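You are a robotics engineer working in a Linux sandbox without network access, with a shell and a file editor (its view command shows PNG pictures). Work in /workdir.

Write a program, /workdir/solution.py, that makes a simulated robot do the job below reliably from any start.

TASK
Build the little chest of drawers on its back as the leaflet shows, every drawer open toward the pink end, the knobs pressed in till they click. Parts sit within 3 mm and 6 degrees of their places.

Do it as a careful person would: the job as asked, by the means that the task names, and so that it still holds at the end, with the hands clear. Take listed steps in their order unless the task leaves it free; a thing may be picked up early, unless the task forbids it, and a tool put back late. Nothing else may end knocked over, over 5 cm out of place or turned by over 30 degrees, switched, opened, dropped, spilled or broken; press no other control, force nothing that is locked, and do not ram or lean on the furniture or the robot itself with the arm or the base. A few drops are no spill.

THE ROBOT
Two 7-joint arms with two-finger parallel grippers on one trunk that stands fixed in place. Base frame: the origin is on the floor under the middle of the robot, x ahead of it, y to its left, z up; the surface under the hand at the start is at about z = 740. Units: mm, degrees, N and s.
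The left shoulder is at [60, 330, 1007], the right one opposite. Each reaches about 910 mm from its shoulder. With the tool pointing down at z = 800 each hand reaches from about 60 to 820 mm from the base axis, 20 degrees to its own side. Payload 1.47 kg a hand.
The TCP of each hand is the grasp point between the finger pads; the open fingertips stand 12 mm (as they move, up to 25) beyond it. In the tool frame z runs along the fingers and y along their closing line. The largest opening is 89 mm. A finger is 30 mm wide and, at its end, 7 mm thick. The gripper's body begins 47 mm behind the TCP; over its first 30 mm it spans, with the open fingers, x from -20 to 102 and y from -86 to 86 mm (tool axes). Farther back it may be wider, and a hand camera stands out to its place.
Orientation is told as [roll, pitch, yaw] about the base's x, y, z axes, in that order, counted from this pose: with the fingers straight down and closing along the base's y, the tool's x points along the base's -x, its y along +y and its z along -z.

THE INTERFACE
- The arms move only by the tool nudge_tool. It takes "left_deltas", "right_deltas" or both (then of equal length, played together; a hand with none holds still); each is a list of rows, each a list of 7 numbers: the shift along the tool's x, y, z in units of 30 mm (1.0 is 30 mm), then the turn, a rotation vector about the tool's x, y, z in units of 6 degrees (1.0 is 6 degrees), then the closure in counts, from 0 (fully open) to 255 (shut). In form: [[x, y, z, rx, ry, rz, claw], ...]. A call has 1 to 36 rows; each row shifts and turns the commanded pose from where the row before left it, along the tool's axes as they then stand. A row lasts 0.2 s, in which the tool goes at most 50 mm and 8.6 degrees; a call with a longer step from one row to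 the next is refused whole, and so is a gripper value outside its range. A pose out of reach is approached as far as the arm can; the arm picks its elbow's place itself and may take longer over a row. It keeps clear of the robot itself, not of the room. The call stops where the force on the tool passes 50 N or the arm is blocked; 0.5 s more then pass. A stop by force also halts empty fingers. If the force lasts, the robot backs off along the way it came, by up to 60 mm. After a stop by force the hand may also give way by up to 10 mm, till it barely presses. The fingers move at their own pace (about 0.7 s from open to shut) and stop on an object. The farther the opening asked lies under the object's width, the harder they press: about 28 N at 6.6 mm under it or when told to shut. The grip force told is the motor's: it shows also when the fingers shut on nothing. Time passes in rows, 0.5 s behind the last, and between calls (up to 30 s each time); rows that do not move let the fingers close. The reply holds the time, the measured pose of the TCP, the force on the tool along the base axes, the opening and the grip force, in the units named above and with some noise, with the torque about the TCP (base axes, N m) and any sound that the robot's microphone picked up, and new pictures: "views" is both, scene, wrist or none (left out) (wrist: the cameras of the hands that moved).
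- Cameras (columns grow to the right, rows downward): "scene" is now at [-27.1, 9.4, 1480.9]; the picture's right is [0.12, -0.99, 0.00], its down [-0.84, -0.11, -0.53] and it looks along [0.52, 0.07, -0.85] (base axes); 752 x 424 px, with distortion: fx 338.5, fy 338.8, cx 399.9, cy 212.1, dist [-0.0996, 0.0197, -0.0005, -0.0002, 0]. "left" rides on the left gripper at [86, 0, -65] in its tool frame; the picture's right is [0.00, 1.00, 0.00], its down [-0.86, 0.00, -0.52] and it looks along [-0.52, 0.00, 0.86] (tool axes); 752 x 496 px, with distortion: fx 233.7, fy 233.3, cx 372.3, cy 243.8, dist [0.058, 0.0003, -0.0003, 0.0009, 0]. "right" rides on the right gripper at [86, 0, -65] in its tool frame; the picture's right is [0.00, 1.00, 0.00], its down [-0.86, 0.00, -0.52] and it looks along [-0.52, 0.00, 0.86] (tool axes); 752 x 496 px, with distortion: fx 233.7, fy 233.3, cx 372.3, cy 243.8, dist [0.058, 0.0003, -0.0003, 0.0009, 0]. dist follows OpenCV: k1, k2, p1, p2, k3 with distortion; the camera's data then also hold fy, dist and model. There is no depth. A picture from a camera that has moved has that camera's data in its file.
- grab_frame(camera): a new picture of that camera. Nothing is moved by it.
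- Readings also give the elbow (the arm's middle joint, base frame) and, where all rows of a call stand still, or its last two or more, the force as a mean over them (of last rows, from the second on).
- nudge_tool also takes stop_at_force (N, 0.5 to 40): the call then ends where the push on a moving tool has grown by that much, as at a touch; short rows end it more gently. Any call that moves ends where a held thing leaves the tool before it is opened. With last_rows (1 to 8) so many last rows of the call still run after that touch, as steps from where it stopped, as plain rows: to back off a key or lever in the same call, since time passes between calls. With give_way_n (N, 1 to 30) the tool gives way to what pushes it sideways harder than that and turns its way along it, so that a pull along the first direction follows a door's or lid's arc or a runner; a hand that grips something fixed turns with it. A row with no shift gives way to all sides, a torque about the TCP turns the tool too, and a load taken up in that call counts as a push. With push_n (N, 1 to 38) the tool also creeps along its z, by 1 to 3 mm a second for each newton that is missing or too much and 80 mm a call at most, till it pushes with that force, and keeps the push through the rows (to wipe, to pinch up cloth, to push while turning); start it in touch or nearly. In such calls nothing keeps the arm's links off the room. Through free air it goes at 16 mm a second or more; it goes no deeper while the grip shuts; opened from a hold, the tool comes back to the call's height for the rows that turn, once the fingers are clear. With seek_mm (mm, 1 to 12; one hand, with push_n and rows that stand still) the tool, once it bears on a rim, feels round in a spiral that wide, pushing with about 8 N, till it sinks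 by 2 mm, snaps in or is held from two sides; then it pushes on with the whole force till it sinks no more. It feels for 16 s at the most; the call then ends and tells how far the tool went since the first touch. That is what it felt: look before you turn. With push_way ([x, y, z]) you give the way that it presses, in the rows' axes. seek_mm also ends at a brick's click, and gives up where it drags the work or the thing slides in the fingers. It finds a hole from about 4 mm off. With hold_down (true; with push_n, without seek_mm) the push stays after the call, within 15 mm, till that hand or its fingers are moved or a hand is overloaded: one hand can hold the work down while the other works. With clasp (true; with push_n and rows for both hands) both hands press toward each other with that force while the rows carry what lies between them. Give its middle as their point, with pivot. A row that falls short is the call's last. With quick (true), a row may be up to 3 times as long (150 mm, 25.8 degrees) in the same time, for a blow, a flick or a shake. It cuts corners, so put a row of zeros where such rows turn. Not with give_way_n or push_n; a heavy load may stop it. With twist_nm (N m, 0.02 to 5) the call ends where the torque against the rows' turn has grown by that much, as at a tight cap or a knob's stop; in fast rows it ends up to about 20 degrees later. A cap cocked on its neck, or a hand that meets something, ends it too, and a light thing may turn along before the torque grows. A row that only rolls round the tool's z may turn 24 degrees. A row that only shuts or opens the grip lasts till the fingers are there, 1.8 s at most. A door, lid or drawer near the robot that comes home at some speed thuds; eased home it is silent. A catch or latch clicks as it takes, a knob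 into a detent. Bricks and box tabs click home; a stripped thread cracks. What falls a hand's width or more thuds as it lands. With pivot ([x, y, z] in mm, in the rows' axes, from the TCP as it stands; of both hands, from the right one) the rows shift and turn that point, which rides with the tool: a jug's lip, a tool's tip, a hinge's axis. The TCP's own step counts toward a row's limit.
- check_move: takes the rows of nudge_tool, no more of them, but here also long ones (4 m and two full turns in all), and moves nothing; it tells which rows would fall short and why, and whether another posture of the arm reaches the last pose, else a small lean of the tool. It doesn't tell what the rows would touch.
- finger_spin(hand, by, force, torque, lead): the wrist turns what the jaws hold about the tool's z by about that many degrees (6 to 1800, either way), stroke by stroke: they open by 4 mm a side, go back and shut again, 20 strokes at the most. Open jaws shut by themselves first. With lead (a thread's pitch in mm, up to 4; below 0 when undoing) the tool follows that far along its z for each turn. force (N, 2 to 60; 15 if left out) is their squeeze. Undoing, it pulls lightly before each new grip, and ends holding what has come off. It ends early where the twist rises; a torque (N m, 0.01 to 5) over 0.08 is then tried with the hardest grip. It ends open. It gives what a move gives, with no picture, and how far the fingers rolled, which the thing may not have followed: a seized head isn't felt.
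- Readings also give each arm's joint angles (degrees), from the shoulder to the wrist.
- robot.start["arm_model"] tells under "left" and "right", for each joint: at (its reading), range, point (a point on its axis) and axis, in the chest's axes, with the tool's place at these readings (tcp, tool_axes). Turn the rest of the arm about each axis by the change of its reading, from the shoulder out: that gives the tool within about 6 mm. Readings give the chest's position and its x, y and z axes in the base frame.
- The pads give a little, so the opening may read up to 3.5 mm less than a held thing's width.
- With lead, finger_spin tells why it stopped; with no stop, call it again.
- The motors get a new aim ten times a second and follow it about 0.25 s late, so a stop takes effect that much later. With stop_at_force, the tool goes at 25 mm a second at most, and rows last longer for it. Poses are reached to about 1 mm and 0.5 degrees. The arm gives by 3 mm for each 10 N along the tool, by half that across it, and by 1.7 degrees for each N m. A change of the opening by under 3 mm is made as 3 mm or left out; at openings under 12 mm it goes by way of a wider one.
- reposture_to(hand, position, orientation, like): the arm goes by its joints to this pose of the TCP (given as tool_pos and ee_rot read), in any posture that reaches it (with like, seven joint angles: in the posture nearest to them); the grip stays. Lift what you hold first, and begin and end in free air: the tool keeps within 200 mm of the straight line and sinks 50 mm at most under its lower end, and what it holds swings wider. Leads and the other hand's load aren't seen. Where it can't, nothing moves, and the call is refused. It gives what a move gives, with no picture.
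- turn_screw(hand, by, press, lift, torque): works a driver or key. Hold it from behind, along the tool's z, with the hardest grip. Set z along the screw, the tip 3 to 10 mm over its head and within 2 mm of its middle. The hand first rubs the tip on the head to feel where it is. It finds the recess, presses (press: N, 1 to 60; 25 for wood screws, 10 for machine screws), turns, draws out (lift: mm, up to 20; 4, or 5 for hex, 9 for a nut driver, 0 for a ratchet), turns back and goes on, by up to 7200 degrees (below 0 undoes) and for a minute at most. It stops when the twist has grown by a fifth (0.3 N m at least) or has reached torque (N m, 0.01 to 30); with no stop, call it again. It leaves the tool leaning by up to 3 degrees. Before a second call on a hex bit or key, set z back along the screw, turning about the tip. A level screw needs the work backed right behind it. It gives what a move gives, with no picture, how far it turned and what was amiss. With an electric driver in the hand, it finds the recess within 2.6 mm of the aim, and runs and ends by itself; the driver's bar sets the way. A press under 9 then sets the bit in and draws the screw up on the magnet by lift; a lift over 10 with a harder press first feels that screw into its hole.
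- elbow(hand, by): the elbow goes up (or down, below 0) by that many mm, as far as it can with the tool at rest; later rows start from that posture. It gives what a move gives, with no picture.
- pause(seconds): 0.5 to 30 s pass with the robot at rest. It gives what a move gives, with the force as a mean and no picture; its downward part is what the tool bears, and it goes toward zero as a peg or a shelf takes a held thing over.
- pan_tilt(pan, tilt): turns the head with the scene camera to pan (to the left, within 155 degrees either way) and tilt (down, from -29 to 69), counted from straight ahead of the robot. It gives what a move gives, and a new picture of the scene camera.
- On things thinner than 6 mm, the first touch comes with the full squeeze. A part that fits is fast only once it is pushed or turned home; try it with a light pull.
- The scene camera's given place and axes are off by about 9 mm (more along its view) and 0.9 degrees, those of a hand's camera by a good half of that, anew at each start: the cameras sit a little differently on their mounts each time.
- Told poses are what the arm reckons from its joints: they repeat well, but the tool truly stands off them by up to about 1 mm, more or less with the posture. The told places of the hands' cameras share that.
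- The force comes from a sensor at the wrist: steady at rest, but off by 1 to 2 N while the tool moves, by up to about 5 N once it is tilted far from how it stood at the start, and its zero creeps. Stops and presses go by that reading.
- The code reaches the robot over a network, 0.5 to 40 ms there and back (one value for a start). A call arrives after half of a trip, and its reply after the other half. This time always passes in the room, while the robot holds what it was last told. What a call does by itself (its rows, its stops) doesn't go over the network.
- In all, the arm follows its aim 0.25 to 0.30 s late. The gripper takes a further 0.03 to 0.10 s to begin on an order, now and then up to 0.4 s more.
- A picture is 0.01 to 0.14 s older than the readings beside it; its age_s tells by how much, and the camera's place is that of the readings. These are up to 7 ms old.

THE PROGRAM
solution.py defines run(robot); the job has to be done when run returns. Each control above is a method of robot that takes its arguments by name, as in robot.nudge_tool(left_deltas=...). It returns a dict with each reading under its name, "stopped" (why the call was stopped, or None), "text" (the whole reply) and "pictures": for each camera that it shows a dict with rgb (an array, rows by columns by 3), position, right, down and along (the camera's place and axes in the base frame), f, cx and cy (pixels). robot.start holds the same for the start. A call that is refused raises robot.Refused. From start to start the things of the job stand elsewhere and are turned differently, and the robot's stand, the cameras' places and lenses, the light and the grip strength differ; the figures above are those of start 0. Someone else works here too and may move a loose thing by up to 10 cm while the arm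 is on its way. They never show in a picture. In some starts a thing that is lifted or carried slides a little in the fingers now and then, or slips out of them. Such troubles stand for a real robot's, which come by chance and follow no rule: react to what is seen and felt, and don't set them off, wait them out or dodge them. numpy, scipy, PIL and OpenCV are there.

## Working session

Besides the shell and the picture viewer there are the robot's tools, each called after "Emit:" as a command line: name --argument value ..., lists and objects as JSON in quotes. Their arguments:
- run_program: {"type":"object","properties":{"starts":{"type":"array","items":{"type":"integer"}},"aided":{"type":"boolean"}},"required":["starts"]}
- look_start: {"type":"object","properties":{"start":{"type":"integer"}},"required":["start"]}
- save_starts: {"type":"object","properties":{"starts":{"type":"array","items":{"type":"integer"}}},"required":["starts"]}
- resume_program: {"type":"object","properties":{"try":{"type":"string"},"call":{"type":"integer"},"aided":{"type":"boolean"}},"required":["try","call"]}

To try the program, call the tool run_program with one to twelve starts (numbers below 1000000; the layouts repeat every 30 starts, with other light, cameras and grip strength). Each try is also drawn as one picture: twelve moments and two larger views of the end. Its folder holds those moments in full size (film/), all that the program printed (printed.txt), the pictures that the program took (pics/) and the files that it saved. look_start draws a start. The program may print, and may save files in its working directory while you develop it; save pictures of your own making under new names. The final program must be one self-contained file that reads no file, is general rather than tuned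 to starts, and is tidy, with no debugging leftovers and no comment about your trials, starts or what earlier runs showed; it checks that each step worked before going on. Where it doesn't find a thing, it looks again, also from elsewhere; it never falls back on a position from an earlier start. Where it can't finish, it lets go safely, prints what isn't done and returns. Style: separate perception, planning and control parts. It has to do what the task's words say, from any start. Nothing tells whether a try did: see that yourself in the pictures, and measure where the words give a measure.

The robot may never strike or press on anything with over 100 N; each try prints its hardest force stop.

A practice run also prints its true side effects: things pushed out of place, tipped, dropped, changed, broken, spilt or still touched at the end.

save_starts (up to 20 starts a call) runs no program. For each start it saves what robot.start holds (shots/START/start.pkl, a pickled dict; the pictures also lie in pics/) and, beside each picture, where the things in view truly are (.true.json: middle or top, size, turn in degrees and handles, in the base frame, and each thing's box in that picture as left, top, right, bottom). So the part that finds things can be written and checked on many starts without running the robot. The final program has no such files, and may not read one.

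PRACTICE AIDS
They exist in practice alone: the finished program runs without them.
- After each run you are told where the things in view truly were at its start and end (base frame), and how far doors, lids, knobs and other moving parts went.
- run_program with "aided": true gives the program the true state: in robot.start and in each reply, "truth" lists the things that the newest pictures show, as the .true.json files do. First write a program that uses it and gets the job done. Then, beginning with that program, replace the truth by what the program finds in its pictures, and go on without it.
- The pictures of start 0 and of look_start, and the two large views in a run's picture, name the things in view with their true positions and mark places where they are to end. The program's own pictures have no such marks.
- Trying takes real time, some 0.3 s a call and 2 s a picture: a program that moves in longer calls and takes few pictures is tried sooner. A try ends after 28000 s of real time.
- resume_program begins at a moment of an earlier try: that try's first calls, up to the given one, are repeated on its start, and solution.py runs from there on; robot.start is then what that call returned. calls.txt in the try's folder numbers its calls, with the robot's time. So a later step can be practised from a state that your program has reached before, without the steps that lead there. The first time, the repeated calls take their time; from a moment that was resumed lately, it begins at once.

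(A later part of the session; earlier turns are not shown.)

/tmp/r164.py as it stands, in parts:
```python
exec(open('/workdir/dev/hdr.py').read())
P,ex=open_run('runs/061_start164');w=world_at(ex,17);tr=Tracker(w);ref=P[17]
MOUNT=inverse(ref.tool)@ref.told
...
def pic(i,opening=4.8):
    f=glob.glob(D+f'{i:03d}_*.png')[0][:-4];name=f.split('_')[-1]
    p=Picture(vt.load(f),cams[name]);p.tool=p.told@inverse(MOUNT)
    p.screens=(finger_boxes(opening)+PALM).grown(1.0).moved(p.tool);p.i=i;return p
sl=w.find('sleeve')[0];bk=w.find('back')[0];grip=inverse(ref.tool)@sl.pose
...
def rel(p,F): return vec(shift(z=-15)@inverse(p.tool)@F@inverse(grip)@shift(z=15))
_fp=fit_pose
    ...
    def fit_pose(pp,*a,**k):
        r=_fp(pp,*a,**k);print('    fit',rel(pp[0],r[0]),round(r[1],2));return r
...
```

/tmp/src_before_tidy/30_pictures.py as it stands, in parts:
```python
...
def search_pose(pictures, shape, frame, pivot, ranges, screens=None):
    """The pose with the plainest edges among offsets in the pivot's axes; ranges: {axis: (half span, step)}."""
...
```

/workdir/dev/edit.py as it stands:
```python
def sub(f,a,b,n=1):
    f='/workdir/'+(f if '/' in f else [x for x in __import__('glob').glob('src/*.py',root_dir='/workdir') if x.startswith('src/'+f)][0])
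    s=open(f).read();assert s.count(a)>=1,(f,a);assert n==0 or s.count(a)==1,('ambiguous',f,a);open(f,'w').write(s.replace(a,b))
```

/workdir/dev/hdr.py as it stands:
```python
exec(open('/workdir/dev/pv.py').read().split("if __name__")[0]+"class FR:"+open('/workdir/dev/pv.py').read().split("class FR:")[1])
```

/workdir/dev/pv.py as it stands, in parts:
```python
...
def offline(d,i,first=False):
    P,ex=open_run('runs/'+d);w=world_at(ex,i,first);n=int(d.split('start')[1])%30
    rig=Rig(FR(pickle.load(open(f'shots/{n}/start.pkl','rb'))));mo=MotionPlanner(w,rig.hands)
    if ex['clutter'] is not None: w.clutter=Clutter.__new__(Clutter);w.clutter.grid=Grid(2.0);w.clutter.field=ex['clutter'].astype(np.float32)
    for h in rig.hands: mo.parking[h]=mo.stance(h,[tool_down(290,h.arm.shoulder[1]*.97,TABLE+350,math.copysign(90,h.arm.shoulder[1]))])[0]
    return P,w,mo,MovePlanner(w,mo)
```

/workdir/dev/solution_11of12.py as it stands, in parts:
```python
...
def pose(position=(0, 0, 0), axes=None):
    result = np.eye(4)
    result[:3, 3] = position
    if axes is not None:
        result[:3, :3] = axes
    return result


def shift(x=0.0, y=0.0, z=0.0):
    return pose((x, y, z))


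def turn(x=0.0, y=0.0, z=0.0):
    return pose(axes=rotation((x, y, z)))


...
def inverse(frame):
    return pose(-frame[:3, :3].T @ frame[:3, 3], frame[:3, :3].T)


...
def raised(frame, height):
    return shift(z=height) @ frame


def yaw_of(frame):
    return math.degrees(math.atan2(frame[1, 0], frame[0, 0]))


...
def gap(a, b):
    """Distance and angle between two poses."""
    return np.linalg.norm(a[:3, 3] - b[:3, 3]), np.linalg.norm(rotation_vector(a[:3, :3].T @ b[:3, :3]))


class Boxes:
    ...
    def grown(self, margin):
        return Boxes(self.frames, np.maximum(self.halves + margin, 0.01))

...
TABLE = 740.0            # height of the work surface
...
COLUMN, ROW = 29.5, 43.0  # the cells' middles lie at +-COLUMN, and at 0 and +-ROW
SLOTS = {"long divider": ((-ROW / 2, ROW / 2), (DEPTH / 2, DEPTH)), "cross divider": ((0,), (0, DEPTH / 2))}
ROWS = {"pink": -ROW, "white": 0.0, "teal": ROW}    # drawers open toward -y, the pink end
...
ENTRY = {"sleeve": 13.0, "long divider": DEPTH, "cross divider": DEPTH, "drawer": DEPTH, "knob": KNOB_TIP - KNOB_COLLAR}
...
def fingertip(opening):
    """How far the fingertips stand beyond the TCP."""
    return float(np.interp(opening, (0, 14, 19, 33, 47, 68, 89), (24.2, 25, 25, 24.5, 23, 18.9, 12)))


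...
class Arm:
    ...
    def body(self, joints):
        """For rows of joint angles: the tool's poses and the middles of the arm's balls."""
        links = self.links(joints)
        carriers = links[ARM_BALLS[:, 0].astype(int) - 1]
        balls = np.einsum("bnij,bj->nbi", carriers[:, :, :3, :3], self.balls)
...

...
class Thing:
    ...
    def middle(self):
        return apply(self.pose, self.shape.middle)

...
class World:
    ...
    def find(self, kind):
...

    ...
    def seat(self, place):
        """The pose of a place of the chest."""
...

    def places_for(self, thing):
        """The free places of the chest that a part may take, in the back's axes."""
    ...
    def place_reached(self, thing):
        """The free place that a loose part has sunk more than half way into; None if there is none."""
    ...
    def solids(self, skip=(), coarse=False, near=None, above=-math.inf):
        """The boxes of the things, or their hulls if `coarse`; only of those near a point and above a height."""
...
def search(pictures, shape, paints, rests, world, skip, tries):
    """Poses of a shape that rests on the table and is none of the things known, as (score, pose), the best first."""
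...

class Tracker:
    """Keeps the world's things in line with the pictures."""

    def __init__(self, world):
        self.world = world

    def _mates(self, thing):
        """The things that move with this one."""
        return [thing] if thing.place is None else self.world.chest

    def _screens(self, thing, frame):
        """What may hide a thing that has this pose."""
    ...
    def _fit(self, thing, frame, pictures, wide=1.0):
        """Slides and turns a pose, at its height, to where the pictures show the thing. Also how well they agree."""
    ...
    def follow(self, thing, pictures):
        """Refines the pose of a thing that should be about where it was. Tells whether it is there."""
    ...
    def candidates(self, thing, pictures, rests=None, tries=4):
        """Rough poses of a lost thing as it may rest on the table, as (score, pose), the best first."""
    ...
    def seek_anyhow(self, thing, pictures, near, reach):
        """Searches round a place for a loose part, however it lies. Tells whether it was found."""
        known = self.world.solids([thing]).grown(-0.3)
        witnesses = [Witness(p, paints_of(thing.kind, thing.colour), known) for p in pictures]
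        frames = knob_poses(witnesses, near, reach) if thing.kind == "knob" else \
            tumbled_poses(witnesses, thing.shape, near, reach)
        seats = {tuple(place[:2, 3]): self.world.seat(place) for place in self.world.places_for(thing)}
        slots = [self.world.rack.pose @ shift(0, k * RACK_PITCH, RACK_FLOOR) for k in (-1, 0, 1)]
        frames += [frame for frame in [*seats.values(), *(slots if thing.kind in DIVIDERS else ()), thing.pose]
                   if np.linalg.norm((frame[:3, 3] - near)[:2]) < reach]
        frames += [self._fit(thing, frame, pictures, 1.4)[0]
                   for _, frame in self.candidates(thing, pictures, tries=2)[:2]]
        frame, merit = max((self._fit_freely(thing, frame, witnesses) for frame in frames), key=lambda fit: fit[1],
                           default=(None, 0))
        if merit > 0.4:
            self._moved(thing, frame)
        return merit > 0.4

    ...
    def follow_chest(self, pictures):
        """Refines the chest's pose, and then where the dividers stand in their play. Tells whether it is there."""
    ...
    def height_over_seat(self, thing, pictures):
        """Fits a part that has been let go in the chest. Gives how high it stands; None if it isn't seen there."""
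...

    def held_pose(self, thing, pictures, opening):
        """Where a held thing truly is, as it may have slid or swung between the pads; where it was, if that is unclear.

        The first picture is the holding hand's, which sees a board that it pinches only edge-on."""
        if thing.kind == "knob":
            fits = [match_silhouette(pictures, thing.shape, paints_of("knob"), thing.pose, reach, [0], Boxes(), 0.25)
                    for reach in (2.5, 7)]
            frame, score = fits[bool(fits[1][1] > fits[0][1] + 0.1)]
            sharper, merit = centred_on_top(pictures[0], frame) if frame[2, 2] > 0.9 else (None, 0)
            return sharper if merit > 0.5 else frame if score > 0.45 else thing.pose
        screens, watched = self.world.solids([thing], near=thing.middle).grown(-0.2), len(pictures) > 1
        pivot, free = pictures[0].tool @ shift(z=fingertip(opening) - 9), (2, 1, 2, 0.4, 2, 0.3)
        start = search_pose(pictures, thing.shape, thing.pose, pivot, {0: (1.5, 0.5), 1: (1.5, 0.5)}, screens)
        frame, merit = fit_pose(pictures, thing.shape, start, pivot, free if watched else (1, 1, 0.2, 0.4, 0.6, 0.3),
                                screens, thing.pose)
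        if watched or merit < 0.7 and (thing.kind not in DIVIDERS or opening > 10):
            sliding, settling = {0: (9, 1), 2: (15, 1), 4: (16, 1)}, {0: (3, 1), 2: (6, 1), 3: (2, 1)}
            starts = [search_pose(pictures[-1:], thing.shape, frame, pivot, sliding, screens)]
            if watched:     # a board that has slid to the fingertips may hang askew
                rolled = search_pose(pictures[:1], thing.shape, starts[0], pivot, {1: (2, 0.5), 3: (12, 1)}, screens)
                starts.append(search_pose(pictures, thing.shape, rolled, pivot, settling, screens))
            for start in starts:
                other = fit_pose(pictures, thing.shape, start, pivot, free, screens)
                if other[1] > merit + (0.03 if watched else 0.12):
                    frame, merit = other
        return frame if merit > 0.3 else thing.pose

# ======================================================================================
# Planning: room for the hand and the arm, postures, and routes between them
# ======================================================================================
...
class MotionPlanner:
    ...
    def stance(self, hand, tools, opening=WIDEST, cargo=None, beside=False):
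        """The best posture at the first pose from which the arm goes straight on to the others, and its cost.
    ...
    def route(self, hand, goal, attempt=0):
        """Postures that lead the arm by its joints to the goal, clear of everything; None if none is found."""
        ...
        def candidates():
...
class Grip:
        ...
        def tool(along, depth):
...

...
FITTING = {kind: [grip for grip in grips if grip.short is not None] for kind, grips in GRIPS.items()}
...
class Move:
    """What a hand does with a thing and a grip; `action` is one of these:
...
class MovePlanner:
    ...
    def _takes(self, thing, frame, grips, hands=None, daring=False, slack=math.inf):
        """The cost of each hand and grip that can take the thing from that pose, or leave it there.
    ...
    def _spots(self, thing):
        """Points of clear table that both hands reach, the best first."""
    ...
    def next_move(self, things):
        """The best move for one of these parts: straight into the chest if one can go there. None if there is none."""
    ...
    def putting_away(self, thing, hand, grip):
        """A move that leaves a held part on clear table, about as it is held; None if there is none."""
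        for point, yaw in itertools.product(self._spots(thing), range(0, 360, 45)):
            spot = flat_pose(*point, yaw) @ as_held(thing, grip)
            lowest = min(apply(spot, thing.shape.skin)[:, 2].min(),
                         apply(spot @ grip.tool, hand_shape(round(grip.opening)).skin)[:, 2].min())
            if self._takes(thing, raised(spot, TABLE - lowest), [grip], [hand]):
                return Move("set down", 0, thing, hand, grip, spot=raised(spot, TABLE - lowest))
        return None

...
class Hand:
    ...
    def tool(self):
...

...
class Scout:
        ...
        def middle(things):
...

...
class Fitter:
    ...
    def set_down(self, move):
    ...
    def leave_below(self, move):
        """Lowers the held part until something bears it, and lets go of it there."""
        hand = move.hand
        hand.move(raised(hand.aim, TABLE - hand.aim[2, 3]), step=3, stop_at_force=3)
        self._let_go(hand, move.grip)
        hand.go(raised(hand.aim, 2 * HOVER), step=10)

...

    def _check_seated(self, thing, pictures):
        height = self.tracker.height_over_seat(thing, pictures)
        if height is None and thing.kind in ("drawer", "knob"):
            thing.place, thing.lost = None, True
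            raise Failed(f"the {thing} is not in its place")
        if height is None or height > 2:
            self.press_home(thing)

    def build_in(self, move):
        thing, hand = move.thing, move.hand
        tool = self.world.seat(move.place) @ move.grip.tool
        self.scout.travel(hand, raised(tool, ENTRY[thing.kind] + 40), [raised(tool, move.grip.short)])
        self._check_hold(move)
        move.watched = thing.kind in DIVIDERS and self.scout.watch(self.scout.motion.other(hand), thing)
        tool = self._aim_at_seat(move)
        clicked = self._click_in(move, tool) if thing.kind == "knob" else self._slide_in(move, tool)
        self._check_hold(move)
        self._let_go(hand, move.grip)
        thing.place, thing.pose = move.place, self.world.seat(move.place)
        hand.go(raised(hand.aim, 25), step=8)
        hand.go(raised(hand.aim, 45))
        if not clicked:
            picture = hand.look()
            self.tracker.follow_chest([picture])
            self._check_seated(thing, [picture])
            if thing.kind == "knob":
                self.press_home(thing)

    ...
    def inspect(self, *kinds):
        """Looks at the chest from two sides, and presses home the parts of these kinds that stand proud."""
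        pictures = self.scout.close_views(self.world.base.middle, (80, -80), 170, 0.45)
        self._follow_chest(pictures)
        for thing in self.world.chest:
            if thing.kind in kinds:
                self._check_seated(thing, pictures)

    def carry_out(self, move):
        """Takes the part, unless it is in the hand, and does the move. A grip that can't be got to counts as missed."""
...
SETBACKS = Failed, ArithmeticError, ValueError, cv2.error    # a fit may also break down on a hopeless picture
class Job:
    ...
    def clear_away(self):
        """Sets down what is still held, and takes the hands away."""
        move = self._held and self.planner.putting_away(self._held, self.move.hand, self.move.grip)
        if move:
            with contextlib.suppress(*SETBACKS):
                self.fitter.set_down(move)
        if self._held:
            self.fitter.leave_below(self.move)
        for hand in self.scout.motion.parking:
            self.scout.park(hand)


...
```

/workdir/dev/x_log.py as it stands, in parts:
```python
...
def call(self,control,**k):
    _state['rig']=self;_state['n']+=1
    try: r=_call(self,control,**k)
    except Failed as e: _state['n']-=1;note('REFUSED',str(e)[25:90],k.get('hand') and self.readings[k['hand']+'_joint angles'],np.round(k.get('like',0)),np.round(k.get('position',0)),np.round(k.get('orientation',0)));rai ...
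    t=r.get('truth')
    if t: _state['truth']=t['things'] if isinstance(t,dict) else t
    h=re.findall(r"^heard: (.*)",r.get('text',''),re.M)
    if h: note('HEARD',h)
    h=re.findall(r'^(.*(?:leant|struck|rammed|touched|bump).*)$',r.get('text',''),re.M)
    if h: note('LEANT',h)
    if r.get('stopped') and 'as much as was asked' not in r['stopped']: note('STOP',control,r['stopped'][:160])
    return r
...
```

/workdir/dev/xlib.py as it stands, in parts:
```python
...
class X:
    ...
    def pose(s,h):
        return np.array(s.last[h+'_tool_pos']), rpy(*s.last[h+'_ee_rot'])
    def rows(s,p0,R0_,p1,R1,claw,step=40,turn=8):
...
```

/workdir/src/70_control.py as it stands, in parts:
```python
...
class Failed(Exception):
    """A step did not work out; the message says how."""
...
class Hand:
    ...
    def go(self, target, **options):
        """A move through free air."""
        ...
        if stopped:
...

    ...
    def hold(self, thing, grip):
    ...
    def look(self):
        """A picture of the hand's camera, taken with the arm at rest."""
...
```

```bash
cd /workdir && sed -n 200,335p src/60_move_planning.py; echo ...; sed -n 405,443p src/60_move_planning.py
```

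```text
        return costs

    def _least_take(self, thing, frame):
        return min(self._takes(thing, frame, GRIPS[thing.kind], slack=0).values(), default=math.inf)

    def _build_cost(self, thing, hand, grip, place):
        tool = raised(self.world.seat(place) @ grip.tool, grip.short)
        skip = [thing] + (self.world.chest if thing.kind != "knob" else [])
        room = self.motion.room_for_hand([tool], grip.width + 8, skip)
        if room < 2:
            return math.inf
        cramp = (max(4 - room, 0) / 1.5) ** 2
        return self._stance_cost(hand, raised(tool, ENTRY[thing.kind] + 40), tool, grip.width) + cramp

    def _knob_outlook(self, thing, places):
        """For each free hole: the least cost of the holes that are left once it has its knob."""
        holes = sorted({tuple(place[:2, 3]) for place in places})
        grip, ways = FITTING["knob"][0], {hole: [] for hole in holes}
        knobs = {hole: thing.shape.skin + self.world.seat(shift(*hole, places[0][2, 3]))[:3, 3] for hole in holes}
        for place in places:
            cost = min(self._build_cost(thing, hand, grip, place) for hand in self.motion.hands)
            fingers = hand_shape(grip.width + 8).boxes.moved(self.world.seat(place) @ grip.tool)
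            barred_by = {hole for hole in holes if fingers.distance(knobs[hole]).min() < 4}
            ways[tuple(place[:2, 3])].append((min(cost, 50), barred_by))

        @functools.lru_cache(maxsize=None)
        def rest(filled):
            return min((min([cost for cost, barred_by in ways[hole] if not barred_by & filled] + [50])
                        + rest(filled | {hole}) for hole in holes if hole not in filled), default=0)

        return {hole: rest(frozenset([hole])) for hole in holes}

    def _builder(self, thing):
        """A function that gives the cost and the best place for building the part in with a hand and a grip."""
        places = self.world.places_for(thing)
        outlook = self._knob_outlook(thing, places) if thing.kind == "knob" else {}
        least = min(outlook.values(), default=0)

        @functools.lru_cache(maxsize=None)
        def best(hand, grip):
            options = [(self._build_cost(thing, hand, grip, place) + outlook.get(tuple(place[:2, 3]), 0) - least, place)
                       for place in (places if grip.short is not None else ())]
            return min(options, key=lambda option: option[0], default=(math.inf, None))

        return best

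    def _spots(self, thing):
        """Points of clear table that both hands reach, the best first."""
        points = Grid(25.0).at(TABLE + 5).reshape(-1, 3)
        radius = np.linalg.norm(thing.shape.half[:2])
        points = points[self.world.on_table(points, radius + 60)]
        room = self.world.distance(points, self.world.solids([thing], coarse=True)) - radius
        reach = np.max([np.linalg.norm((points - hand.arm.shoulder)[:, :2], axis=1) for hand in self.motion.hands], 0)
        merit = np.minimum(room, 60) - np.maximum(reach - 600, 0) / 3 - 1000 * (room < 12)
        for _ in range(8):
            point = points[merit.argmax()]
            if merit.max() > -500:
                yield point * (1, 1, 0)
            merit[np.linalg.norm(points - point, axis=1) < 55] = -1000

    def _relay(self, thing, builder, takes):
        """The best move to a spot of the table from which the thing can be built in; None if there is none."""
        if thing.kind in DIVIDERS:
            return self._perch(thing, takes)
        takes = sorted(takes.items(), key=lambda take: take[1])[:6]
        fitting = [grip for grip in FITTING[thing.kind] if grip.cost < 1]
        rests, best = rests_for_relay(thing), None
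        for rank, point in enumerate(self._spots(thing) if takes else ()):
            for rest, yaw in itertools.product(rests, range(0, 360, 45)):
                spot = flat_pose(*point, yaw) @ rest
                onward = 0 if len(rests) > 1 else min((cost + builder(*key)[0] for key, cost in
                                                       self._takes(thing, spot, fitting).items()), default=math.inf)
                for (hand, grip), cost in takes:
                    cost += 5 + onward + rank / 2
                    if cost < (best.cost if best else math.inf):
                        cost += self._takes(thing, spot, [grip], [hand]).get((hand, grip), math.inf)
                        if cost < (best.cost if best else math.inf):
                            best = Move("set down", cost, thing, hand, grip, spot=spot)
            if best and best.cost < takes[0][1] + 9 + 2 * rank:
                break
        return best

    def _perch(self, thing, takes):
        """The best move that lays a board over a corner of the chest, where the fingers reach well past its edges."""
        deep, moves = [grip for grip in GRIPS[thing.kind] if grip.width == DEPTH and not grip.bears], []
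        bearing = [((hand, grip), cost) for (hand, grip), cost in takes.items() if grip.bears]
        for (hand, grip), cost in sorted(bearing, key=lambda take: take[1])[:3]:
            for x, y, yaw in itertools.product((1, -1), (1, -1), (0, 180)):
                corner = self.world.base.pose @ flat_pose(48 * x, 54 * y, DEPTH + 1.5, yaw - 45 * x * y)
                spot = corner @ as_held(thing, grip)
                more = self._takes(thing, spot, [grip], [hand]).get((hand, grip), math.inf)
                more += min(self._takes(thing, spot, deep, [hand]).values(), default=math.inf)
                moves.append(Move("set down", cost + more + np.linalg.norm(corner[:3, 3] - thing.middle) / 100 + 13,
                                  thing, hand, grip, spot=spot))
        return self._cheapest(moves)

    def _meeting(self, thing, giver, first, second):
        """The cost and the pose in the air at which a part can pass from one grip to the other."""
        taker, ways = self.motion.other(giver), (first.tool[:3, 2], second.tool[:3, 2])
        across = unit(ways[0] - ways[1])
        down = unit(ways[0] + ways[1]) if ways[0] @ ways[1] > -0.9 else -first.tool[:3, 0]
        toward = unit(taker.arm.shoulder - giver.arm.shoulder)
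        axes = np.array([toward, -UP, np.cross(toward, -UP)]).T @ np.array([across, down, np.cross(across, down)])
        best = math.inf, None
        choices = (0, -35, 30, -70), (0, 30, -30), (130, 190), (0, 100, -100), (145, 210)
        for pitch, yaw, depth, y, height in itertools.product(*choices):
            frame = flat_pose(self.world.extent[0] + depth, y, TABLE + height, yaw) @ turn(y=pitch) @ pose(axes=axes)
            frame, cost = frame @ pose(-thing.shape.middle), height / 200
            for hand, grip in ((giver, first), (taker, second)):
                tool = frame @ grip.tool
                if cost < best[0]:
                    cost += self._stance_cost(hand, backed(tool, HOVER), tool, grip.opening)
                if cost < best[0] and self.motion.room_aloft([backed(tool, HOVER), tool], grip.opening, [thing]) < 25:
                    cost = math.inf
            if cost < best[0] and self.motion.room_for(thing.shape, frame, [thing]) > 25:
                best = cost, frame
            if best[0] < 2.5:
                break
        return best

    def _handover(self, thing, builder, takes):
        """The best move that passes the thing to the other hand, to be built in or passed back; or None."""
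        def passes(giver, first, grips):
            taker = self.motion.other(giver)
            return [(builder(taker, second)[0] + second.cost + 6 * thing.missed.count(second), second)
                    for second in grips if go_together(first, second)]

        options, fitting = [], [grip for grip in FITTING[thing.kind] if grip.cost < 1]
        for (hand, grip), cost in sorted(takes.items(), key=lambda take: take[1])[:6] if thing.kind != "knob" else ():
            for more, second in passes(hand, grip, GRIPS[thing.kind]):
                back = min((rest for rest, _ in passes(self.motion.other(hand), second, fitting)), default=math.inf)
                back += second.cost + 6 * thing.missed.count(second) + 7
                options.append((cost + 7 + 16 * grip.bears + min(more, back), hand, grip, second))
        best = None
        for cost, hand, grip, second in sorted(options, key=lambda option: option[0])[:12]:
            if cost + 2 < (best.cost if best else math.inf):
...
                    move.cost += min(afterwards, 15) + distance / 10 + 3 * other.troubles
                    moves.append(move)
        return self._cheapest(moves)

    @staticmethod
    def _cheapest(moves):
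        return min((move for move in moves if move and move.cost < math.inf), key=lambda move: move.cost, default=None)

    def next_move(self, things):
        """The best move for one of these parts: straight into the chest if one can go there. None if there is none."""
        self._stances = {key: cost for key, cost in self._stances.items() if cost < math.inf}
        builders, moves = {}, []
        for thing in things:
            builder = builders[str(thing)] = builders.get(str(thing)) or self._builder(thing)
            for (hand, grip), cost in self._takes(thing, thing.pose, FITTING[thing.kind], daring=True).items():
                more, place = builder(hand, grip)
                moves.append(Move("build in", cost + more, thing, hand, grip, place=place))
        for thing in things:
            best = self._cheapest(moves)
            if best is None or best.cost > (9 if best.place is not None else 20):
                slack = 2 if thing.kind == "knob" else math.inf
                takes = self._takes(thing, thing.pose, GRIPS[thing.kind], daring=True, slack=slack)
                ways = [way(thing, builders[str(thing)], takes) for way in (self._relay, self._handover)]
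                if not any(ways) or min(takes.values()) > (16 if thing.kind == "knob" else 10):
                    ways.append(self._drag(thing) or self._make_room(thing))
                moves += ways
        return self._cheapest(moves)

    def onward(self, thing, hand, grip):
        """The best move for a part that is in the hand; None if there is none. A grip that has failed is given up."""
        builder = self._builder(thing)
        cost, place = builder(hand, grip)
        moves = [Move("build in", cost + 50 * thing.missed.count(grip), thing, hand, grip, place=place)]
        if cost == math.inf or grip in thing.missed:
            moves += [self._relay(thing, builder, {(hand, grip): 0}),
                      self._handover(thing, builder, {(hand, actual_grip(hand, grip)): 0})]
        return self._cheapest(moves)

    def putting_away(self, thing, hand, grip):
```

```bash
cd /workdir && cat > /tmp/r164b.py <<'EOF'
exec(open('/tmp/r164.py').read().split("if __name__")[0])
for i in (60,63,67,72,87,106):
    p=pic(i);sl.pose=p.tool@grip;sc=w.solids([sl],near=sl.middle).grown(-.2);pivot=p.tool@shift(z=fingertip(4.8)-9);t=time.time()
    a=search_pose([p],sl.shape,sl.pose,pivot,{0: (9, 1), 2: (15, 1), 4: (16, 1)},sc)
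    b=search_pose([p],sl.shape,a,pivot,{1: (2, 0.5), 3: (12, 1)},sc)
    c=search_pose([p],sl.shape,b,pivot,{0: (3, 1), 2: (6, 1), 3: (2, 1)},sc)
    F,m=fit_pose([p],sl.shape,c,pivot,(2,1,2,2,2,.3),sc)
    print(i,'staged',rel(p,a),rel(p,F),round(m,2),round(time.time()-t,1));t=time.time()
    fits=[]
    for drop in (0,7,14,21):
      for roll in (0,-2,2,-4,4,-6,6):
        s=pivot@shift(z=drop)@turn(x=roll)@inverse(pivot)@sl.pose
        s=search_pose([p],sl.shape,s,pivot,{0:(8,1),2:(3,1),4:(12,1)},sc)
        fits.append(fit_pose([p],sl.shape,s,pivot,(2,1,2,2,2,.3),sc))
    fits.sort(key=lambda f:-f[1])
    print('    wide',rel(p,fits[0][0]),np.round([f[1] for f in fits[:6]],2),round(time.time()-t,1))
EOF
python3 /tmp/r164b.py; sed -n 160,224p src/30_pictures.py
```

```text
60 staged [-3.11  0.   15.01 -0.   13.   -0.  ] [-2.61  0.83  9.08 -3.65 13.12 -0.34] 0.41 0.9
    wide [ 0.71  0.97 20.36 -3.83  0.22  0.04] [0.92 0.78 0.77 0.63 0.61 0.4 ] 5.2
63 staged [ 4.98  0.   15.   -0.    3.    0.  ] [ 2.47  0.52 16.2  -1.    2.47 -0.43] 0.53 0.9
    wide [ 0.35  0.14 20.23 -0.55 -0.22  0.02] [0.92 0.91 0.85 0.71 0.67 0.53] 4.8
67 staged [ 3.99 -0.   12.   -0.    1.    0.  ] [ 1.87  1.37 20.31 -5.66  1.55 -0.06] 0.68 0.9
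    wide [ 1.15  1.3  19.7  -5.59  2.72 -0.06] [0.91 0.91 0.51 0.5  0.46 0.43] 4.8
72 staged [ 1.01  0.   15.    0.   -1.   -0.  ] [-0.26  0.02 17.92 -6.89 -0.2  -0.17] 0.41 0.9
    wide [ 1.19  1.29 19.63 -5.57  2.72 -0.05] [0.92 0.91 0.64 0.37 0.36 0.36] 4.8
87 staged [ 3.99 -0.   15.   -0.    1.   -0.  ] [ 1.87  1.27 20.35 -4.97  1.6  -0.05] 0.73 1.0
    wide [ 1.19  1.21 19.63 -5.03  2.75 -0.04] [0.92 0.92 0.77 0.47 0.42 0.38] 4.4
106 staged [ 1.  0. 15. -0.  0.  0.] [-0.53 -0.5  20.06 -4.87  0.47 -0.21] 0.4 0.8
    wide [ 1.27  1.07 19.51 -4.34  2.87 -0.04] [0.91 0.84 0.73 0.61 0.52 0.39] 4.1
        strength = np.maximum(np.sqrt(across) - np.sqrt(np.maximum(xx + yy - across, 0)), 0)
        return strength / (strength + 8)


class Outline:
    """The edge points of a shape that one picture shows, and where they were found in it."""

    def __init__(self, picture, shape, frame, screens=None):
        self.picture = picture
        points, tangents = shape.points, shape.tangents
        blocks = shape.boxes.grown(-0.2).moved(frame)
        seen = picture.shows(apply(frame, points), blocks + screens if screens else blocks)
        points, tangents = points[seen], tangents[seen]
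        along = picture.project(apply(frame, points + tangents)) - picture.project(apply(frame, points))
        scale = picture.focal[0] / np.linalg.norm(apply(frame, points) - picture.eye, axis=1)
        clear = np.linalg.norm(along, axis=1) > 0.25 * scale
        self.points, self.along = points[clear], unit(along[clear])
        self.normals = self.along[:, ::-1] * (1, -1)
        self.found = self.weights = np.zeros(len(self.points))

    def strength(self, frames):
        """The summed edge strength for each of many poses."""
        return self.picture.edge_strength(self.picture.project(apply_each(frames, self.points)), self.normals).sum(1)

    def match(self, frame, reach):
        """Looks for the edges within `reach` pixels across the model's edges."""
        if not len(self.points):
            return self
        pixels = self.picture.project(apply(frame, self.points))
        steps = np.arange(-reach - 1, reach + 1.01, 0.5)
        grid = (pixels[:, None, None] + steps[:, None, None] * self.normals[:, None, None]
                + np.array([-1.5, -0.5, 0.5, 1.5])[:, None] * self.along[:, None, None])
        profile = sample(self.picture.smooth, grid).mean(2)
        slope = np.linalg.norm(profile[:, 2:] - profile[:, :-2], axis=2)
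        middle = slope[:, 1:-1]
        peaks = (middle >= slope[:, :-2]) & (middle >= slope[:, 2:])
        merit = peaks * np.sqrt(middle) * np.exp(-0.5 * (steps[2:-2] / (0.7 * reach)) ** 2)
        rows, best = np.arange(len(pixels)), merit.argmax(1)
        before, top, after = (slope[rows, best + k] for k in range(3))
        offset = steps[best + 2] + 0.25 * np.clip((after - before) / np.maximum(2 * top - before - after, 1e-6), -1, 1)
        self.found = (pixels * self.normals).sum(1) + offset
        self.weights = peaks[rows, best] * np.clip((top - 2.5) / 8, 0, 1)
        return self

    def errors(self, frame, camera_frame=None):
        """How many pixels each model edge lies off the edge found."""
        return (self.picture.project(apply(frame, self.points), camera_frame) * self.normals).sum(1) - self.found


def minimise(errors, weights, spread, start=None, rounds=4, tolerance=0.5):
    """Robust least squares on pixel errors; `spread` is how far each unknown may be from zero."""
    spread = np.asarray(spread, float)
    values = np.zeros(len(spread)) if start is None else np.array(start, float)
    free = np.flatnonzero(spread > 0)
    base = errors(values)
    slopes = np.stack([(errors(values + 0.01 * np.eye(len(values))[k]) - base) / 0.01 for k in free], 1)
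    step = np.zeros(len(free))
    for _ in range(rounds):
        trust = weights / (1 + ((base + slopes @ step) / tolerance) ** 2)
        normal = slopes.T @ (slopes * trust[:, None]) + np.diag(spread[free] ** -2.0)
        step = -np.linalg.solve(normal, slopes.T @ (trust * base) + values[free] / spread[free] ** 2)
    values[free] += step
    return values
```

```bash
cd /workdir && python3 - <<'EOF'
import glob,re,numpy as np
A=[];B=[]
for f in sorted(glob.glob('runs/*/dev.txt'))[-95:]:
    L=open(f).read().split('PLAN build in long')[0].splitlines();m=[]
    for a,b in zip(L,L[1:]):
        r=re.search(r'follow sleeve \w+ m([\d.]+)',a)
        if r and 'height sleeve' in b: m.append(float(r[1]))
    if len(m)==2: A.append(m[0]);B.append(m[1])
print(len(A),np.sort(A)[:12],np.median(A),np.sort(B)[:12],np.median(B))
EOF
cat > /tmp/r164c.py <<'EOF'
exec(open('/tmp/r164.py').read().split("if __name__")[0])
tr.follow(bk,[pic(106)]);print('back',bk.middle)
sl.place=min(w.places_for(sl),key=lambda pl:gap(w.seat(pl),sl.pose)[1]);sl.pose=bk.pose@sl.place
M=[]
def fit_pose(*a,**k):
    r=_fp(*a,**k);M.append(round(r[1],2));return r
for ps in ([pic(115,14)],[pic(118,89),pic(122,89)]):
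    M.clear();print('follow',tr.follow_chest(ps),M,sl.middle);M.clear();print('height',tr.height_over_seat(sl,ps),M)
sl.place=None;sl.lost=True
A=[pic(i,89) for i in (155,158,163)];C=[pic(i,89) for i in (167,171)]
_ff=Tracker._fit_freely;FM=[]
def ff(s,*a): r=_ff(s,*a);FM.append(round(float(r[1]),2));return r
Tracker._fit_freely=ff
for ps,re_ in ((A,190),(C+A[:2],30)):
    FM.clear();t=time.time();print(tr.seek_anyhow(sl,ps,sl.middle,re_),sl.middle,sl.pose[:3,2],FM,round(time.time()-t,1))
print('back',tr.follow(bk,C+A),bk.middle,w.place_reached(sl))
P2,w2,mo,pl=offline('061_start164',21)
s2=w2.find('sleeve')[0];keep=s2.pose,s2.place;s2.pose,s2.place=sl.pose,None
m=pl.next_move([s2]);print(m and (m.action,m.hand.side,m.cost))
s2.pose,s2.place=keep;s2.lost=True
h=mo.hands[0];d=w2.find('long divider')[0];g=FITTING['long divider'][0]
t=time.time();print(list(pl._spots(d)));m=pl.putting_away(d,h,g);print(m and m.spot[:3,3],time.time()-t,w2.extent)
EOF
python3 /tmp/r164c.py; grep -n "def stance" -A32 src/50_motion_planning.py | cut -d- -f2-; grep -n "def route" -A40 src/50_motion_planning.py | cut -d- -f2-
```

```text
62 [0.52 0.6  0.61 0.62 0.64 0.64 0.65 0.66 0.66 0.68 0.69 0.69] 0.82 [0.58 0.65 0.68 0.68 0.71 0.73 0.74 0.75 0.75 0.77 0.78 0.78] 0.84
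back [596.11 137.87 747.99]
follow True [0.48, 0.51] [595.22 138.43 772.99]
height -0.11063272183423578 [0.48, 0.41, 0.32, 0.27, 0.23, 0.22]
follow True [0.55, 0.56] [596.85 138.   772.99]
height 3.3828726745737185 [0.57, 0.59, 0.57, 0.5, 0.42, 0.36]
True [597.03 137.16 778.07] [0.03 0.1  0.99] [0.48, 0.12, 0.16, 0.17, 0.14, 0.36, 0.36] 5.4
True [597.66 137.48 779.57] [-0.02  0.09  1.  ] [0.58, 0.15, 0.14, 0.11, 0.15, 0.34, 0.49] 6.8
back True [596.3  142.97 747.99] None
('build in', 'right', np.float64(0.000357440782555549))
[array([485., 310.,   0.]), array([510., 360.,   0.]), array([535., 285.,   0.]), array([ 760., -315.,    0.]), array([ 835., -315.,    0.])]
[485. 310. 740.] 0.06288456916809082 (np.float64(360.0), np.float64(992.0), np.float64(-880.0), np.float64(488.0))
98:    def stance(self, hand, tools, opening=WIDEST, cargo=None, beside=False):
        """The best posture at the first pose from which the arm goes straight on to the others, and its cost.

        The other arm is taken to be parked, unless this one is to stand `beside` it."""
        if np.linalg.norm(tools[-1][:3, 3] - hand.arm.shoulder) > 920:
            return None, math.inf
        options = [hand.arm.postures(tool) for tool in tools]
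        if not all(len(o) for o in options):
            return None, math.inf
        first = options[0][np.argsort(posture_cost(options[0]))[:160:2]]
        cost, current = np.zeros(len(first)), first
        for others in [first] + options[1:]:
            jumps = np.linalg.norm(current[:, None] - others[None], axis=2)
            current = others[jumps.argmin(1)]
            room = self.room_for_arm(hand, current, opening, cargo, beside)
            cost = np.maximum(cost, posture_cost(current) + (np.maximum(50 - room, 0) / 18) ** 2)
            cost[(room < 10) | (jumps.min(1) > 70)] = math.inf
        best = np.argmin(cost + np.linalg.norm(first - hand.joints, axis=1) / 400)
        return (first[best], cost[best]) if cost[best] < 12 else (None, math.inf)

    def lookout(self, hand, point, yaw, height, slant):
        """The tool's pose nearest to that vantage which the arm reaches with ease; None if there is none."""
        for share, swing in itertools.product(np.arange(0, 0.6, 0.06), (0, 25, -25)):
            tool = vantage(point + share * (hand.arm.shoulder - point), yaw + swing, height, slant)
            if self.room_for_hand([tool], WIDEST) > 30 and self.stance(hand, [tool])[1] < 3:
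                return tool
        return None

    def side_view(self, hand, board, leaning):
        """The posture from which the hand's camera sees the face of a board in the other hand; None if there is none.

        A hand that leans toward the board brings its camera nearer than one that hangs beside it."""
        best = None, 6.0
151:    def route(self, hand, goal, attempt=0):
        """Postures that lead the arm by its joints to the goal, clear of everything; None if none is found."""
        start, cargo = hand.joints, hand.cargo
        ends = self.room_for_arm(hand, np.array([start, goal]), hand.opening, cargo, True)

        def steps(a, b, size):
            return np.linspace(a, b, int(np.abs(b - a).max() / size) + 2)

        def free(stops):
            path = np.concatenate([steps(a, b, 4.0) for a, b in zip(stops, stops[1:])])
            away = [np.abs(path - end).max(1) for end in (start, goal)]
            needed = np.min([np.full(len(path), 22.0)] + [e - 3 + 0.5 * a for e, a in zip(ends, away)], 0)
            return (self.room_for_arm(hand, path, hand.opening, cargo, True) > needed).all()

        def lifted(joints, height):
            options = hand.arm.postures(raised(hand.arm.body(joints)[0][0], height))
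            return options[np.linalg.norm(options - joints, axis=1).argmin()] if len(options) else joints

        def candidates():
            yield []
            for height in (60, 140):
                yield [lifted((start + goal) / 2, height)]
                yield [lifted(start, height), lifted(goal, height)]
            low, high = hand.arm.limits[:, 0] + 12, hand.arm.limits[:, 1] - 12
            for k in range(150):
                middle = np.clip((start + goal) / 2 + self._dice.normal(0, 12 + k / 5, 7), low, high)
                yield [lifted(start, 60), middle, lifted(goal, 60)] if k % 2 else [middle]

        for vias in itertools.islice(candidates(), attempt, None):
            stops = [start] + vias + [goal]
            if free(stops):
                return [q for a, b in zip(stops, stops[1:]) for q in steps(a, b, 100.0)[1:]]
        return None
```

```bash
cd /workdir && cat > /tmp/r164d.py <<'EOF'
exec(open('/workdir/dev/hdr.py').read())
P2,w2,mo,pl=offline('061_start164',21)
s2=w2.find('sleeve')[0];s2.lost=True
h,o=mo.hands;d=w2.find('long divider')[0]
rig=h.rig
for x in (h,o):
    q=mo.parking[x];T=x.arm.body(q)[0][0];rig.readings[x.side+'_joint angles']=list(q);rig.readings[x.side+'_tool_pos']=list(T[:3,3])
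rig.readings['left_opening']=3.0
for gi,g in enumerate(FITTING['long divider']):
    h.hold(d,inverse(g.tool));t=time.time()
    m=pl.putting_away(d,h,g);print(gi,m and (m.spot[:3,3],yaw_of(m.spot)),round(time.time()-t,1))
    if m:
        tool=m.spot@g.tool;q,c=mo.stance(h,[raised(tool,35),tool],3,h.cargo);t=time.time()
        r=mo.route(h,q) if q is not None else None;print('  ',q,c,r and len(r),round(time.time()-t,1))
EOF
python3 /tmp/r164d.py; ls runs/060_start164/pics | grep png | sort -n | tail -4; tail -22 runs/060_start164/calls.txt | tr '\n' ';'; sed -n '/^class Hand/,$p' src/70_control.py | head -120
```

```text
0 (array([485., 310., 740.]), 0.0) 0.1
   [ 84.91  64.9  -94.69 130.36  67.64  77.4  136.  ] 2.663275643058796 None 8.6
1 (array([485., 310., 740.]), -180.0) 0.0
   [ 84.91  64.9  -94.69 130.36  67.64  77.4  136.  ] 2.663275643058796 None 8.6
2 (array([485., 310., 740.]), 0.0) 0.1
   [-81.66 -33.78  83.57 141.25  44.17  52.46 150.  ] 3.4131531142257776 4 0.2
3 (array([485., 310., 740.]), -180.0) 0.1
   [ 77.68  52.78 -86.07 123.2   59.06  67.86 142.  ] 2.3126634040262983 None 8.6
4 (array([485., 310., 740.]), 0.0) 0.0
   [ 77.68  52.78 -86.07 123.2   59.06  67.86 142.  ] 2.3126634040262983 None 8.6
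5 (array([485., 310., 740.]), -180.0) 0.0
   [-81.66 -33.78  83.57 141.25  44.17  52.46 150.  ] 3.4131531142257776 4 0.2
1307_right.png
1311_right.png
1316_right.png
1319_right.png
1239 2425.9 s reposture_to;1240 2426.6 s nudge_tool;1241 2428.8 s reposture_to;1242 2430.8 s reposture_to;1243 2432.9 s reposture_to;1244 2433.6 s nudge_tool;1245 2436.7 s reposture_to;1246 2439.1 s reposture_to;1247 2441.4 s reposture_to;1248 2442.1 s nudge_tool;1249 2444.7 s reposture_to;1250 2447.2 s reposture_to;1251 2447.9 s nudge_tool;1252 2450.2 s nudge_tool;1253 2452.9 s reposture_to;1254 2490.3 s nudge_tool;1255 2498.1 s nudge_tool;1256 2505.8 s nudge_tool;1257 2508.2 s nudge_tool;1258 2509.1 s nudge_tool;1259 2512.1 s nudge_tool;1260 2513.6 s reposture_to;class Hand:
    """One arm with its gripper and camera. `aim` is the commanded pose, `grip` the load's pose in the tool's axes."""

    def __init__(self, rig, side):
        self.rig, self.side = rig, side
        chest = pose(rig.readings["chest position"], np.array(rig.readings["chest axes"]).T)
        self.arm = Arm(rig.readings["arm_model"][side], chest)
        self.camera = Camera()
        self.aim = self.tool
        self.claw = 0.0
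        self.load = self.grip = None

    def _reading(self, name):
        return np.array(self.rig.readings[f"{self.side}_{name}"], float)

    @property
    def tool(self):
        axes = Rotation.from_euler("xyz", self._reading("ee_rot"), degrees=True).as_matrix()
        return pose(self._reading("tool_pos"), axes @ HAND_DOWN)

    @property
    def joints(self):
        return self._reading("joint angles")

    @property
    def opening(self):
        return float(self._reading("opening"))

    @property
    def force(self):
        return self._reading("force")

    @property
    def cargo(self):
        return None if self.load is None else (self.load, self.grip)

    def height_over(self, frame):
        return self.tool[2, 3] - frame[2, 3]

    def _play(self, rows, **options):
        rows = [[float(v) for v in row] + [float(self.claw)] for row in rows]
        reply = self.rig.call("nudge_tool", **{f"{self.side}_deltas": rows}, **options)
        if reply["stopped"]:
            self.aim = self.tool
        return reply

    def move(self, *targets, step=25.0, rest=0, **options):
        """Goes straight from pose to pose. Gives the reason if it was stopped on the way."""
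        rows, frames = [], [self.aim]
        for target in targets:
            start = frames[-1]
            way, swing = target[:3, 3] - start[:3, 3], rotation_vector(inverse(start) @ target)
            count = max(1, math.ceil(np.linalg.norm(way) / step), math.ceil(np.linalg.norm(swing) / 6))
            for k in range(1, count + 1):
                rows.append([*(way @ frames[-1][:3, :3] / count / 30), *(swing / count / 6)])
                frames.append(pose(start[:3, 3] + way * k / count, start[:3, :3] @ rotation(swing * k / count)))
        rows += [[0] * 6] * rest
        for first in range(0, len(rows), 36):
            stopped = self._play(rows[first:first + 36], **options)["stopped"]
            if stopped:
                self.aim = self._aim_after_stop(stopped, frames)
                return stopped
        self.aim = frames[-1]
        return None

    def go(self, target, **options):
        """A move through free air."""
        stopped = self.move(target, **options)
        if stopped:
            raise Failed(f"the {self.side} hand was stopped: {stopped}")

    def corrected(self, target):
        """The aim that turns the tool as the target is turned, given how it now stands off its aim."""
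        return rigid(pose(target[:3, 3], (target @ inverse(self.tool) @ self.aim)[:3, :3]))

    def hold(self, thing, grip):
        self.load, self.grip, thing.pose = thing, rigid(grip), self.tool @ rigid(grip)

    def _aim_after_stop(self, reason, frames):
        tool = self.tool
        if "row's line" not in reason:
            return tool
        options = []
        for start, end in zip(frames, frames[1:]):
            way = end[:3, 3] - start[:3, 3]
            share = np.clip((tool[:3, 3] - start[:3, 3]) @ way / max(way @ way, 1e-9), 0, 1)
            options.append(pose(start[:3, 3] + share * way, end[:3, :3]))
        return min(options, key=lambda frame: gap(frame, tool)[0])

    def press(self, force, rows=3, along=np.zeros(3), **options):
        """Creeps down until it pushes with that force, and keeps the push while it slides along."""
        count, down = math.ceil(np.linalg.norm(along) / 2), [float(v) for v in -self.aim[2, :3]]
        steps = [[0] * 6] * rows + [[*(along @ self.aim[:3, :3] / count / 30), 0, 0, 0] for _ in range(count)]
        for first in range(0, len(steps), 36):
            if self._play(steps[first:first + 36], push_n=force, push_way=down, **options)["stopped"]:
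                break
        self.aim = self.tool if options or count else raised(self.aim, self.height_over(self.aim))

    def set_opening(self, opening):
        self.claw = float(np.clip(255 * (1 - opening / WIDEST), 0, 255))
        self._play([[0] * 6])

    def reposture(self, joints, target=None):
        target = self.arm.body(joints)[0][0] if target is None else target
        angles = roll_pitch_yaw(target[:3, :3] @ HAND_DOWN)
        reply = self.rig.call("reposture_to", hand=self.side, position=[float(v) for v in target[:3, 3]],
                              orientation=[float(v) for v in angles], like=[float(v) for v in joints])
        self.aim = self.tool if reply["stopped"] else target
        return reply["stopped"]

    def picture(self, data):
        own = (finger_boxes(self.opening) + PALM).grown(1.0).moved(self.tool)
        return Picture(data, self.camera, self.tool, own + self.rig.screens(but=self))

    def look(self):
        """A picture of the hand's camera, taken with the arm at rest."""
        pictures = self._play([[0] * 6], views="wrist")["pictures"]
        if self.side not in pictures:
            pictures = self.rig.call("grab_frame", camera=self.side)["pictures"]
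        return self.picture(pictures[self.side])
```

```bash
cd /workdir && python3 - <<'EOF'
exec(open('/workdir/dev/edit.py').read())
# the sleeve on the rim
sub('45','''class Tracker:
''','''def rim_poses(seat):
    """How the sleeve may rest on the back's rim: all round, with one wall, or with two."""
    rim = ENTRY["sleeve"]
    leans = [(rim, 0, 0)] + [(rim, 8, yaw) if yaw % 90 else (rim / 2, 5.7, yaw) for yaw in range(0, 360, 45)]
    return [raised(seat, height) @ turn(z=yaw) @ turn(x=lean) @ turn(z=-yaw) for height, lean, yaw in leans]


def sagging_fit(pictures, thing, pivot, screens):
    """Fits a sleeve that has slid toward the fingertips and sags there. Also gives how well the edges agree."""
    fits = []
    for drop, sag in itertools.product((0, 7, 14, 21), (0, -2, 2, -4, 4, -6, 6)):
        start = pivot @ shift(z=drop) @ turn(x=sag) @ inverse(pivot) @ thing.pose
        start = search_pose(pictures, thing.shape, start, pivot, {0: (8, 1), 2: (3, 1), 4: (12, 1)}, screens)
        fits.append(fit_pose(pictures, thing.shape, start, pivot, (2, 1, 2, 2, 2, 0.3), screens))
        if fits[-1][1] > 0.85:
            break
    return max(fits, key=lambda fit: fit[1])


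class Tracker:
''')
sub('45','''        frames += [self._fit(thing, frame, pictures, 1.4)[0]
                   for _, frame in self.candidates(thing, pictures, tries=2)[:2]]
''','''        frames += [self._fit(thing, frame, pictures, 1.4)[0]
                   for _, frame in self.candidates(thing, pictures, tries=2)[:2]]
        if thing.kind == "sleeve":
            frames += [self._fit(thing, frame, pictures, 2.5)[0] for seat in seats.values() for frame in rim_poses(seat)]
''')
sub('45','''    def held_pose(self''','''    def on_rim(self, sleeve, pictures):
        """Whether the pictures show the sleeve resting on the back's rim rather than in the back."""
        seated, screens = self._fit(sleeve, sleeve.pose, pictures)[1], self._screens(sleeve, sleeve.pose)
        starts = [self._fit(sleeve, frame, pictures, 2.5)[0] for frame in rim_poses(sleeve.pose)]
        frame, merit = max((fit_pose(pictures, sleeve.shape, start, pose(sleeve.middle), [3] * 6, screens)
                            for start in starts), key=lambda fit: fit[1])
        return merit > seated + 0.08 and frame[2, 3] > sleeve.pose[2, 3] + 3.5

    def held_pose(self''')
sub('45','''                    frame, merit = other
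        return frame if''','''                    frame, merit = other
        if thing.kind == "sleeve" and merit < 0.75:
            other = sagging_fit(pictures, thing, pivot, screens)
            frame, merit = other if other[1] > merit + 0.08 else (frame, merit)
        return frame if''')
sub('85','''    def _check_seated(self, thing, pictures):
''','''    def _check_sleeve(self, pictures):
        """A sleeve that has just gone on the back counts as loose again if it rests on the rim."""
        sleeve = self.world.base
        if len(self.world.chest) == 2 and self.tracker.on_rim(sleeve, pictures):
            sleeve.place, sleeve.lost = None, True
            raise Failed("the sleeve rests on the back's rim")

    def _check_seated(self, thing, pictures):
''')
sub('85','''            picture = hand.look()
            self.tracker.follow_chest([picture])
''','''            picture = hand.look()
            self._check_sleeve([picture])
            self.tracker.follow_chest([picture])
''')
sub('85','''(80, -80), 170, 0.45)
''','''(80, -80), 170, 0.45)
        self._check_sleeve(pictures)
''')
# letting go safely
sub('85','''        """Lowers the held part until something bears it, and lets go of it there."""
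        hand = move.hand
''','''        """Brings the held part well over the table, lowers it until something bears it, and lets go of it there."""
        hand, (x0, x1, y0, y1) = move.hand, self.world.extent
        point = move.thing.middle[:2]
        hand.go(shift(*(np.clip(point, (x0 + 100, y0 + 100), (x1, y1 - 100)) - point)) @ hand.aim, step=15)
''')
sub('60','''        """A move that leaves a held part on clear table, about as it is held; None if there is none."""
''','''        """A move that leaves a held part on clear table, about as it is held; another after each miss. Or None."""
        moves = []
''')
sub('60','''            if self._takes(thing, raised(spot, TABLE - lowest), [grip], [hand]):
                return Move("set down", 0, thing, hand, grip, spot=raised(spot, TABLE - lowest))
        return None''','''            spot = raised(spot, TABLE - lowest)
            moves += [Move("set down", cost, thing, hand, grip, spot=spot)
                      for cost in self._takes(thing, spot, [grip], [hand]).values()]
        return sorted(moves, key=lambda move: move.cost)[len(thing.missed) % len(moves)] if moves else None''')
sub('90','''        move = self._held and self.planner.putting_away(self._held, self.move.hand, self.move.grip)
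        if move:
            with contextlib.suppress(*SETBACKS):
                self.fitter.set_down(move)
''','''        for _ in range(6):
            move = self._held and self.planner.putting_away(self._held, self.move.hand, self.move.grip)
            if move:
                with contextlib.suppress(*SETBACKS):
                    self.fitter.carry_out(move)
''')
EOF
awk 'length>120' src/*.py; grep -n "load.pose\|\.load" src/70_control.py
sed -i "s/^    M.clear();print('follow'/    M.clear();t=time.time();print('on_rim',tr.on_rim(sl,ps),M[0],M[-9:],round(time.time()-t,1));continue\n&/" /tmp/r164c.py; python3 /tmp/r164c.py; python3 /tmp/r164d.py
```

```text
            frames += [self._fit(thing, frame, pictures, 2.5)[0] for seat in seats.values() for frame in rim_poses(seat)]
31:            if hand.load is not None:
32:                hand.load.pose = hand.tool @ hand.grip
76:        self.load = self.grip = None
100:        return None if self.load is None else (self.load, self.grip)
142:        self.load, self.grip, thing.pose = thing, rigid(grip), self.tool @ rigid(grip)
back [596.11 137.87 747.99]
on_rim True 0.48 [0.48, 0.44, 0.3, 0.43, 0.4, 0.96, 0.57, 0.48, 0.35] 1.2
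on_rim True 0.55 [0.55, 0.49, 0.39, 0.48, 0.58, 0.92, 0.59, 0.55, 0.39] 2.4
True [597.52 137.42 779.55] [-0.02  0.09  1.  ] [0.46, 0.14, 0.17, 0.13, 0.12, 0.34, 0.34, 0.33, 0.55, 0.34, 0.34, 0.22, 0.32, 0.2, 0.34, 0.37] 8.5
True [597.68 137.49 779.58] [-0.02  0.09  1.  ] [0.54, 0.25, 0.11, 0.11, 0.13, 0.29, 0.58, 0.3, 0.58, 0.28, 0.29, 0.21, 0.3, 0.2, 0.33, 0.3] 11.0
back True [596.85 139.82 747.99] None
('build in', 'right', np.float64(0.00033956478772146194))
[array([485., 310.,   0.]), array([510., 360.,   0.]), array([535., 285.,   0.]), array([ 760., -315.,    0.]), array([ 835., -315.,    0.])]
[535. 285. 740.] 1.5346684455871582 (np.float64(360.0), np.float64(992.0), np.float64(-880.0), np.float64(488.0))
0 (array([535., 285., 740.]), -90.00000000000001) 1.7
   [  7.35  11.33  -1.98 125.12   0.56  43.56  95.  ] 0.0010902242125130318 2 0.0
1 (array([535., 285., 740.]), 90.0) 0.2
   [  7.35  11.33  -1.98 125.12   0.56  43.56  95.  ] 0.0010902242125130318 2 0.0
2 (array([535., 285., 740.]), 180.0) 1.6
   [  5.01  17.7   -0.01 116.07   0.    46.23   5.  ] 2.3348582957695008e-08 1 0.0
3 (array([535., 285., 740.]), 90.0) 1.7
   [ 10.15  12.18  -0.13 123.93   0.04  43.88 100.  ] 4.652753476713744e-06 2 0.0
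4 (array([535., 285., 740.]), -90.00000000000001) 0.2
   [ 10.15  12.18  -0.13 123.93   0.04  43.88 100.  ] 4.652753476713744e-06 2 0.0
5 (array([535., 285., 740.]), 0.0) 0.2
   [  5.01  17.7   -0.01 116.07   0.    46.23   5.  ] 2.3348582957695008e-08 1 0.0
```

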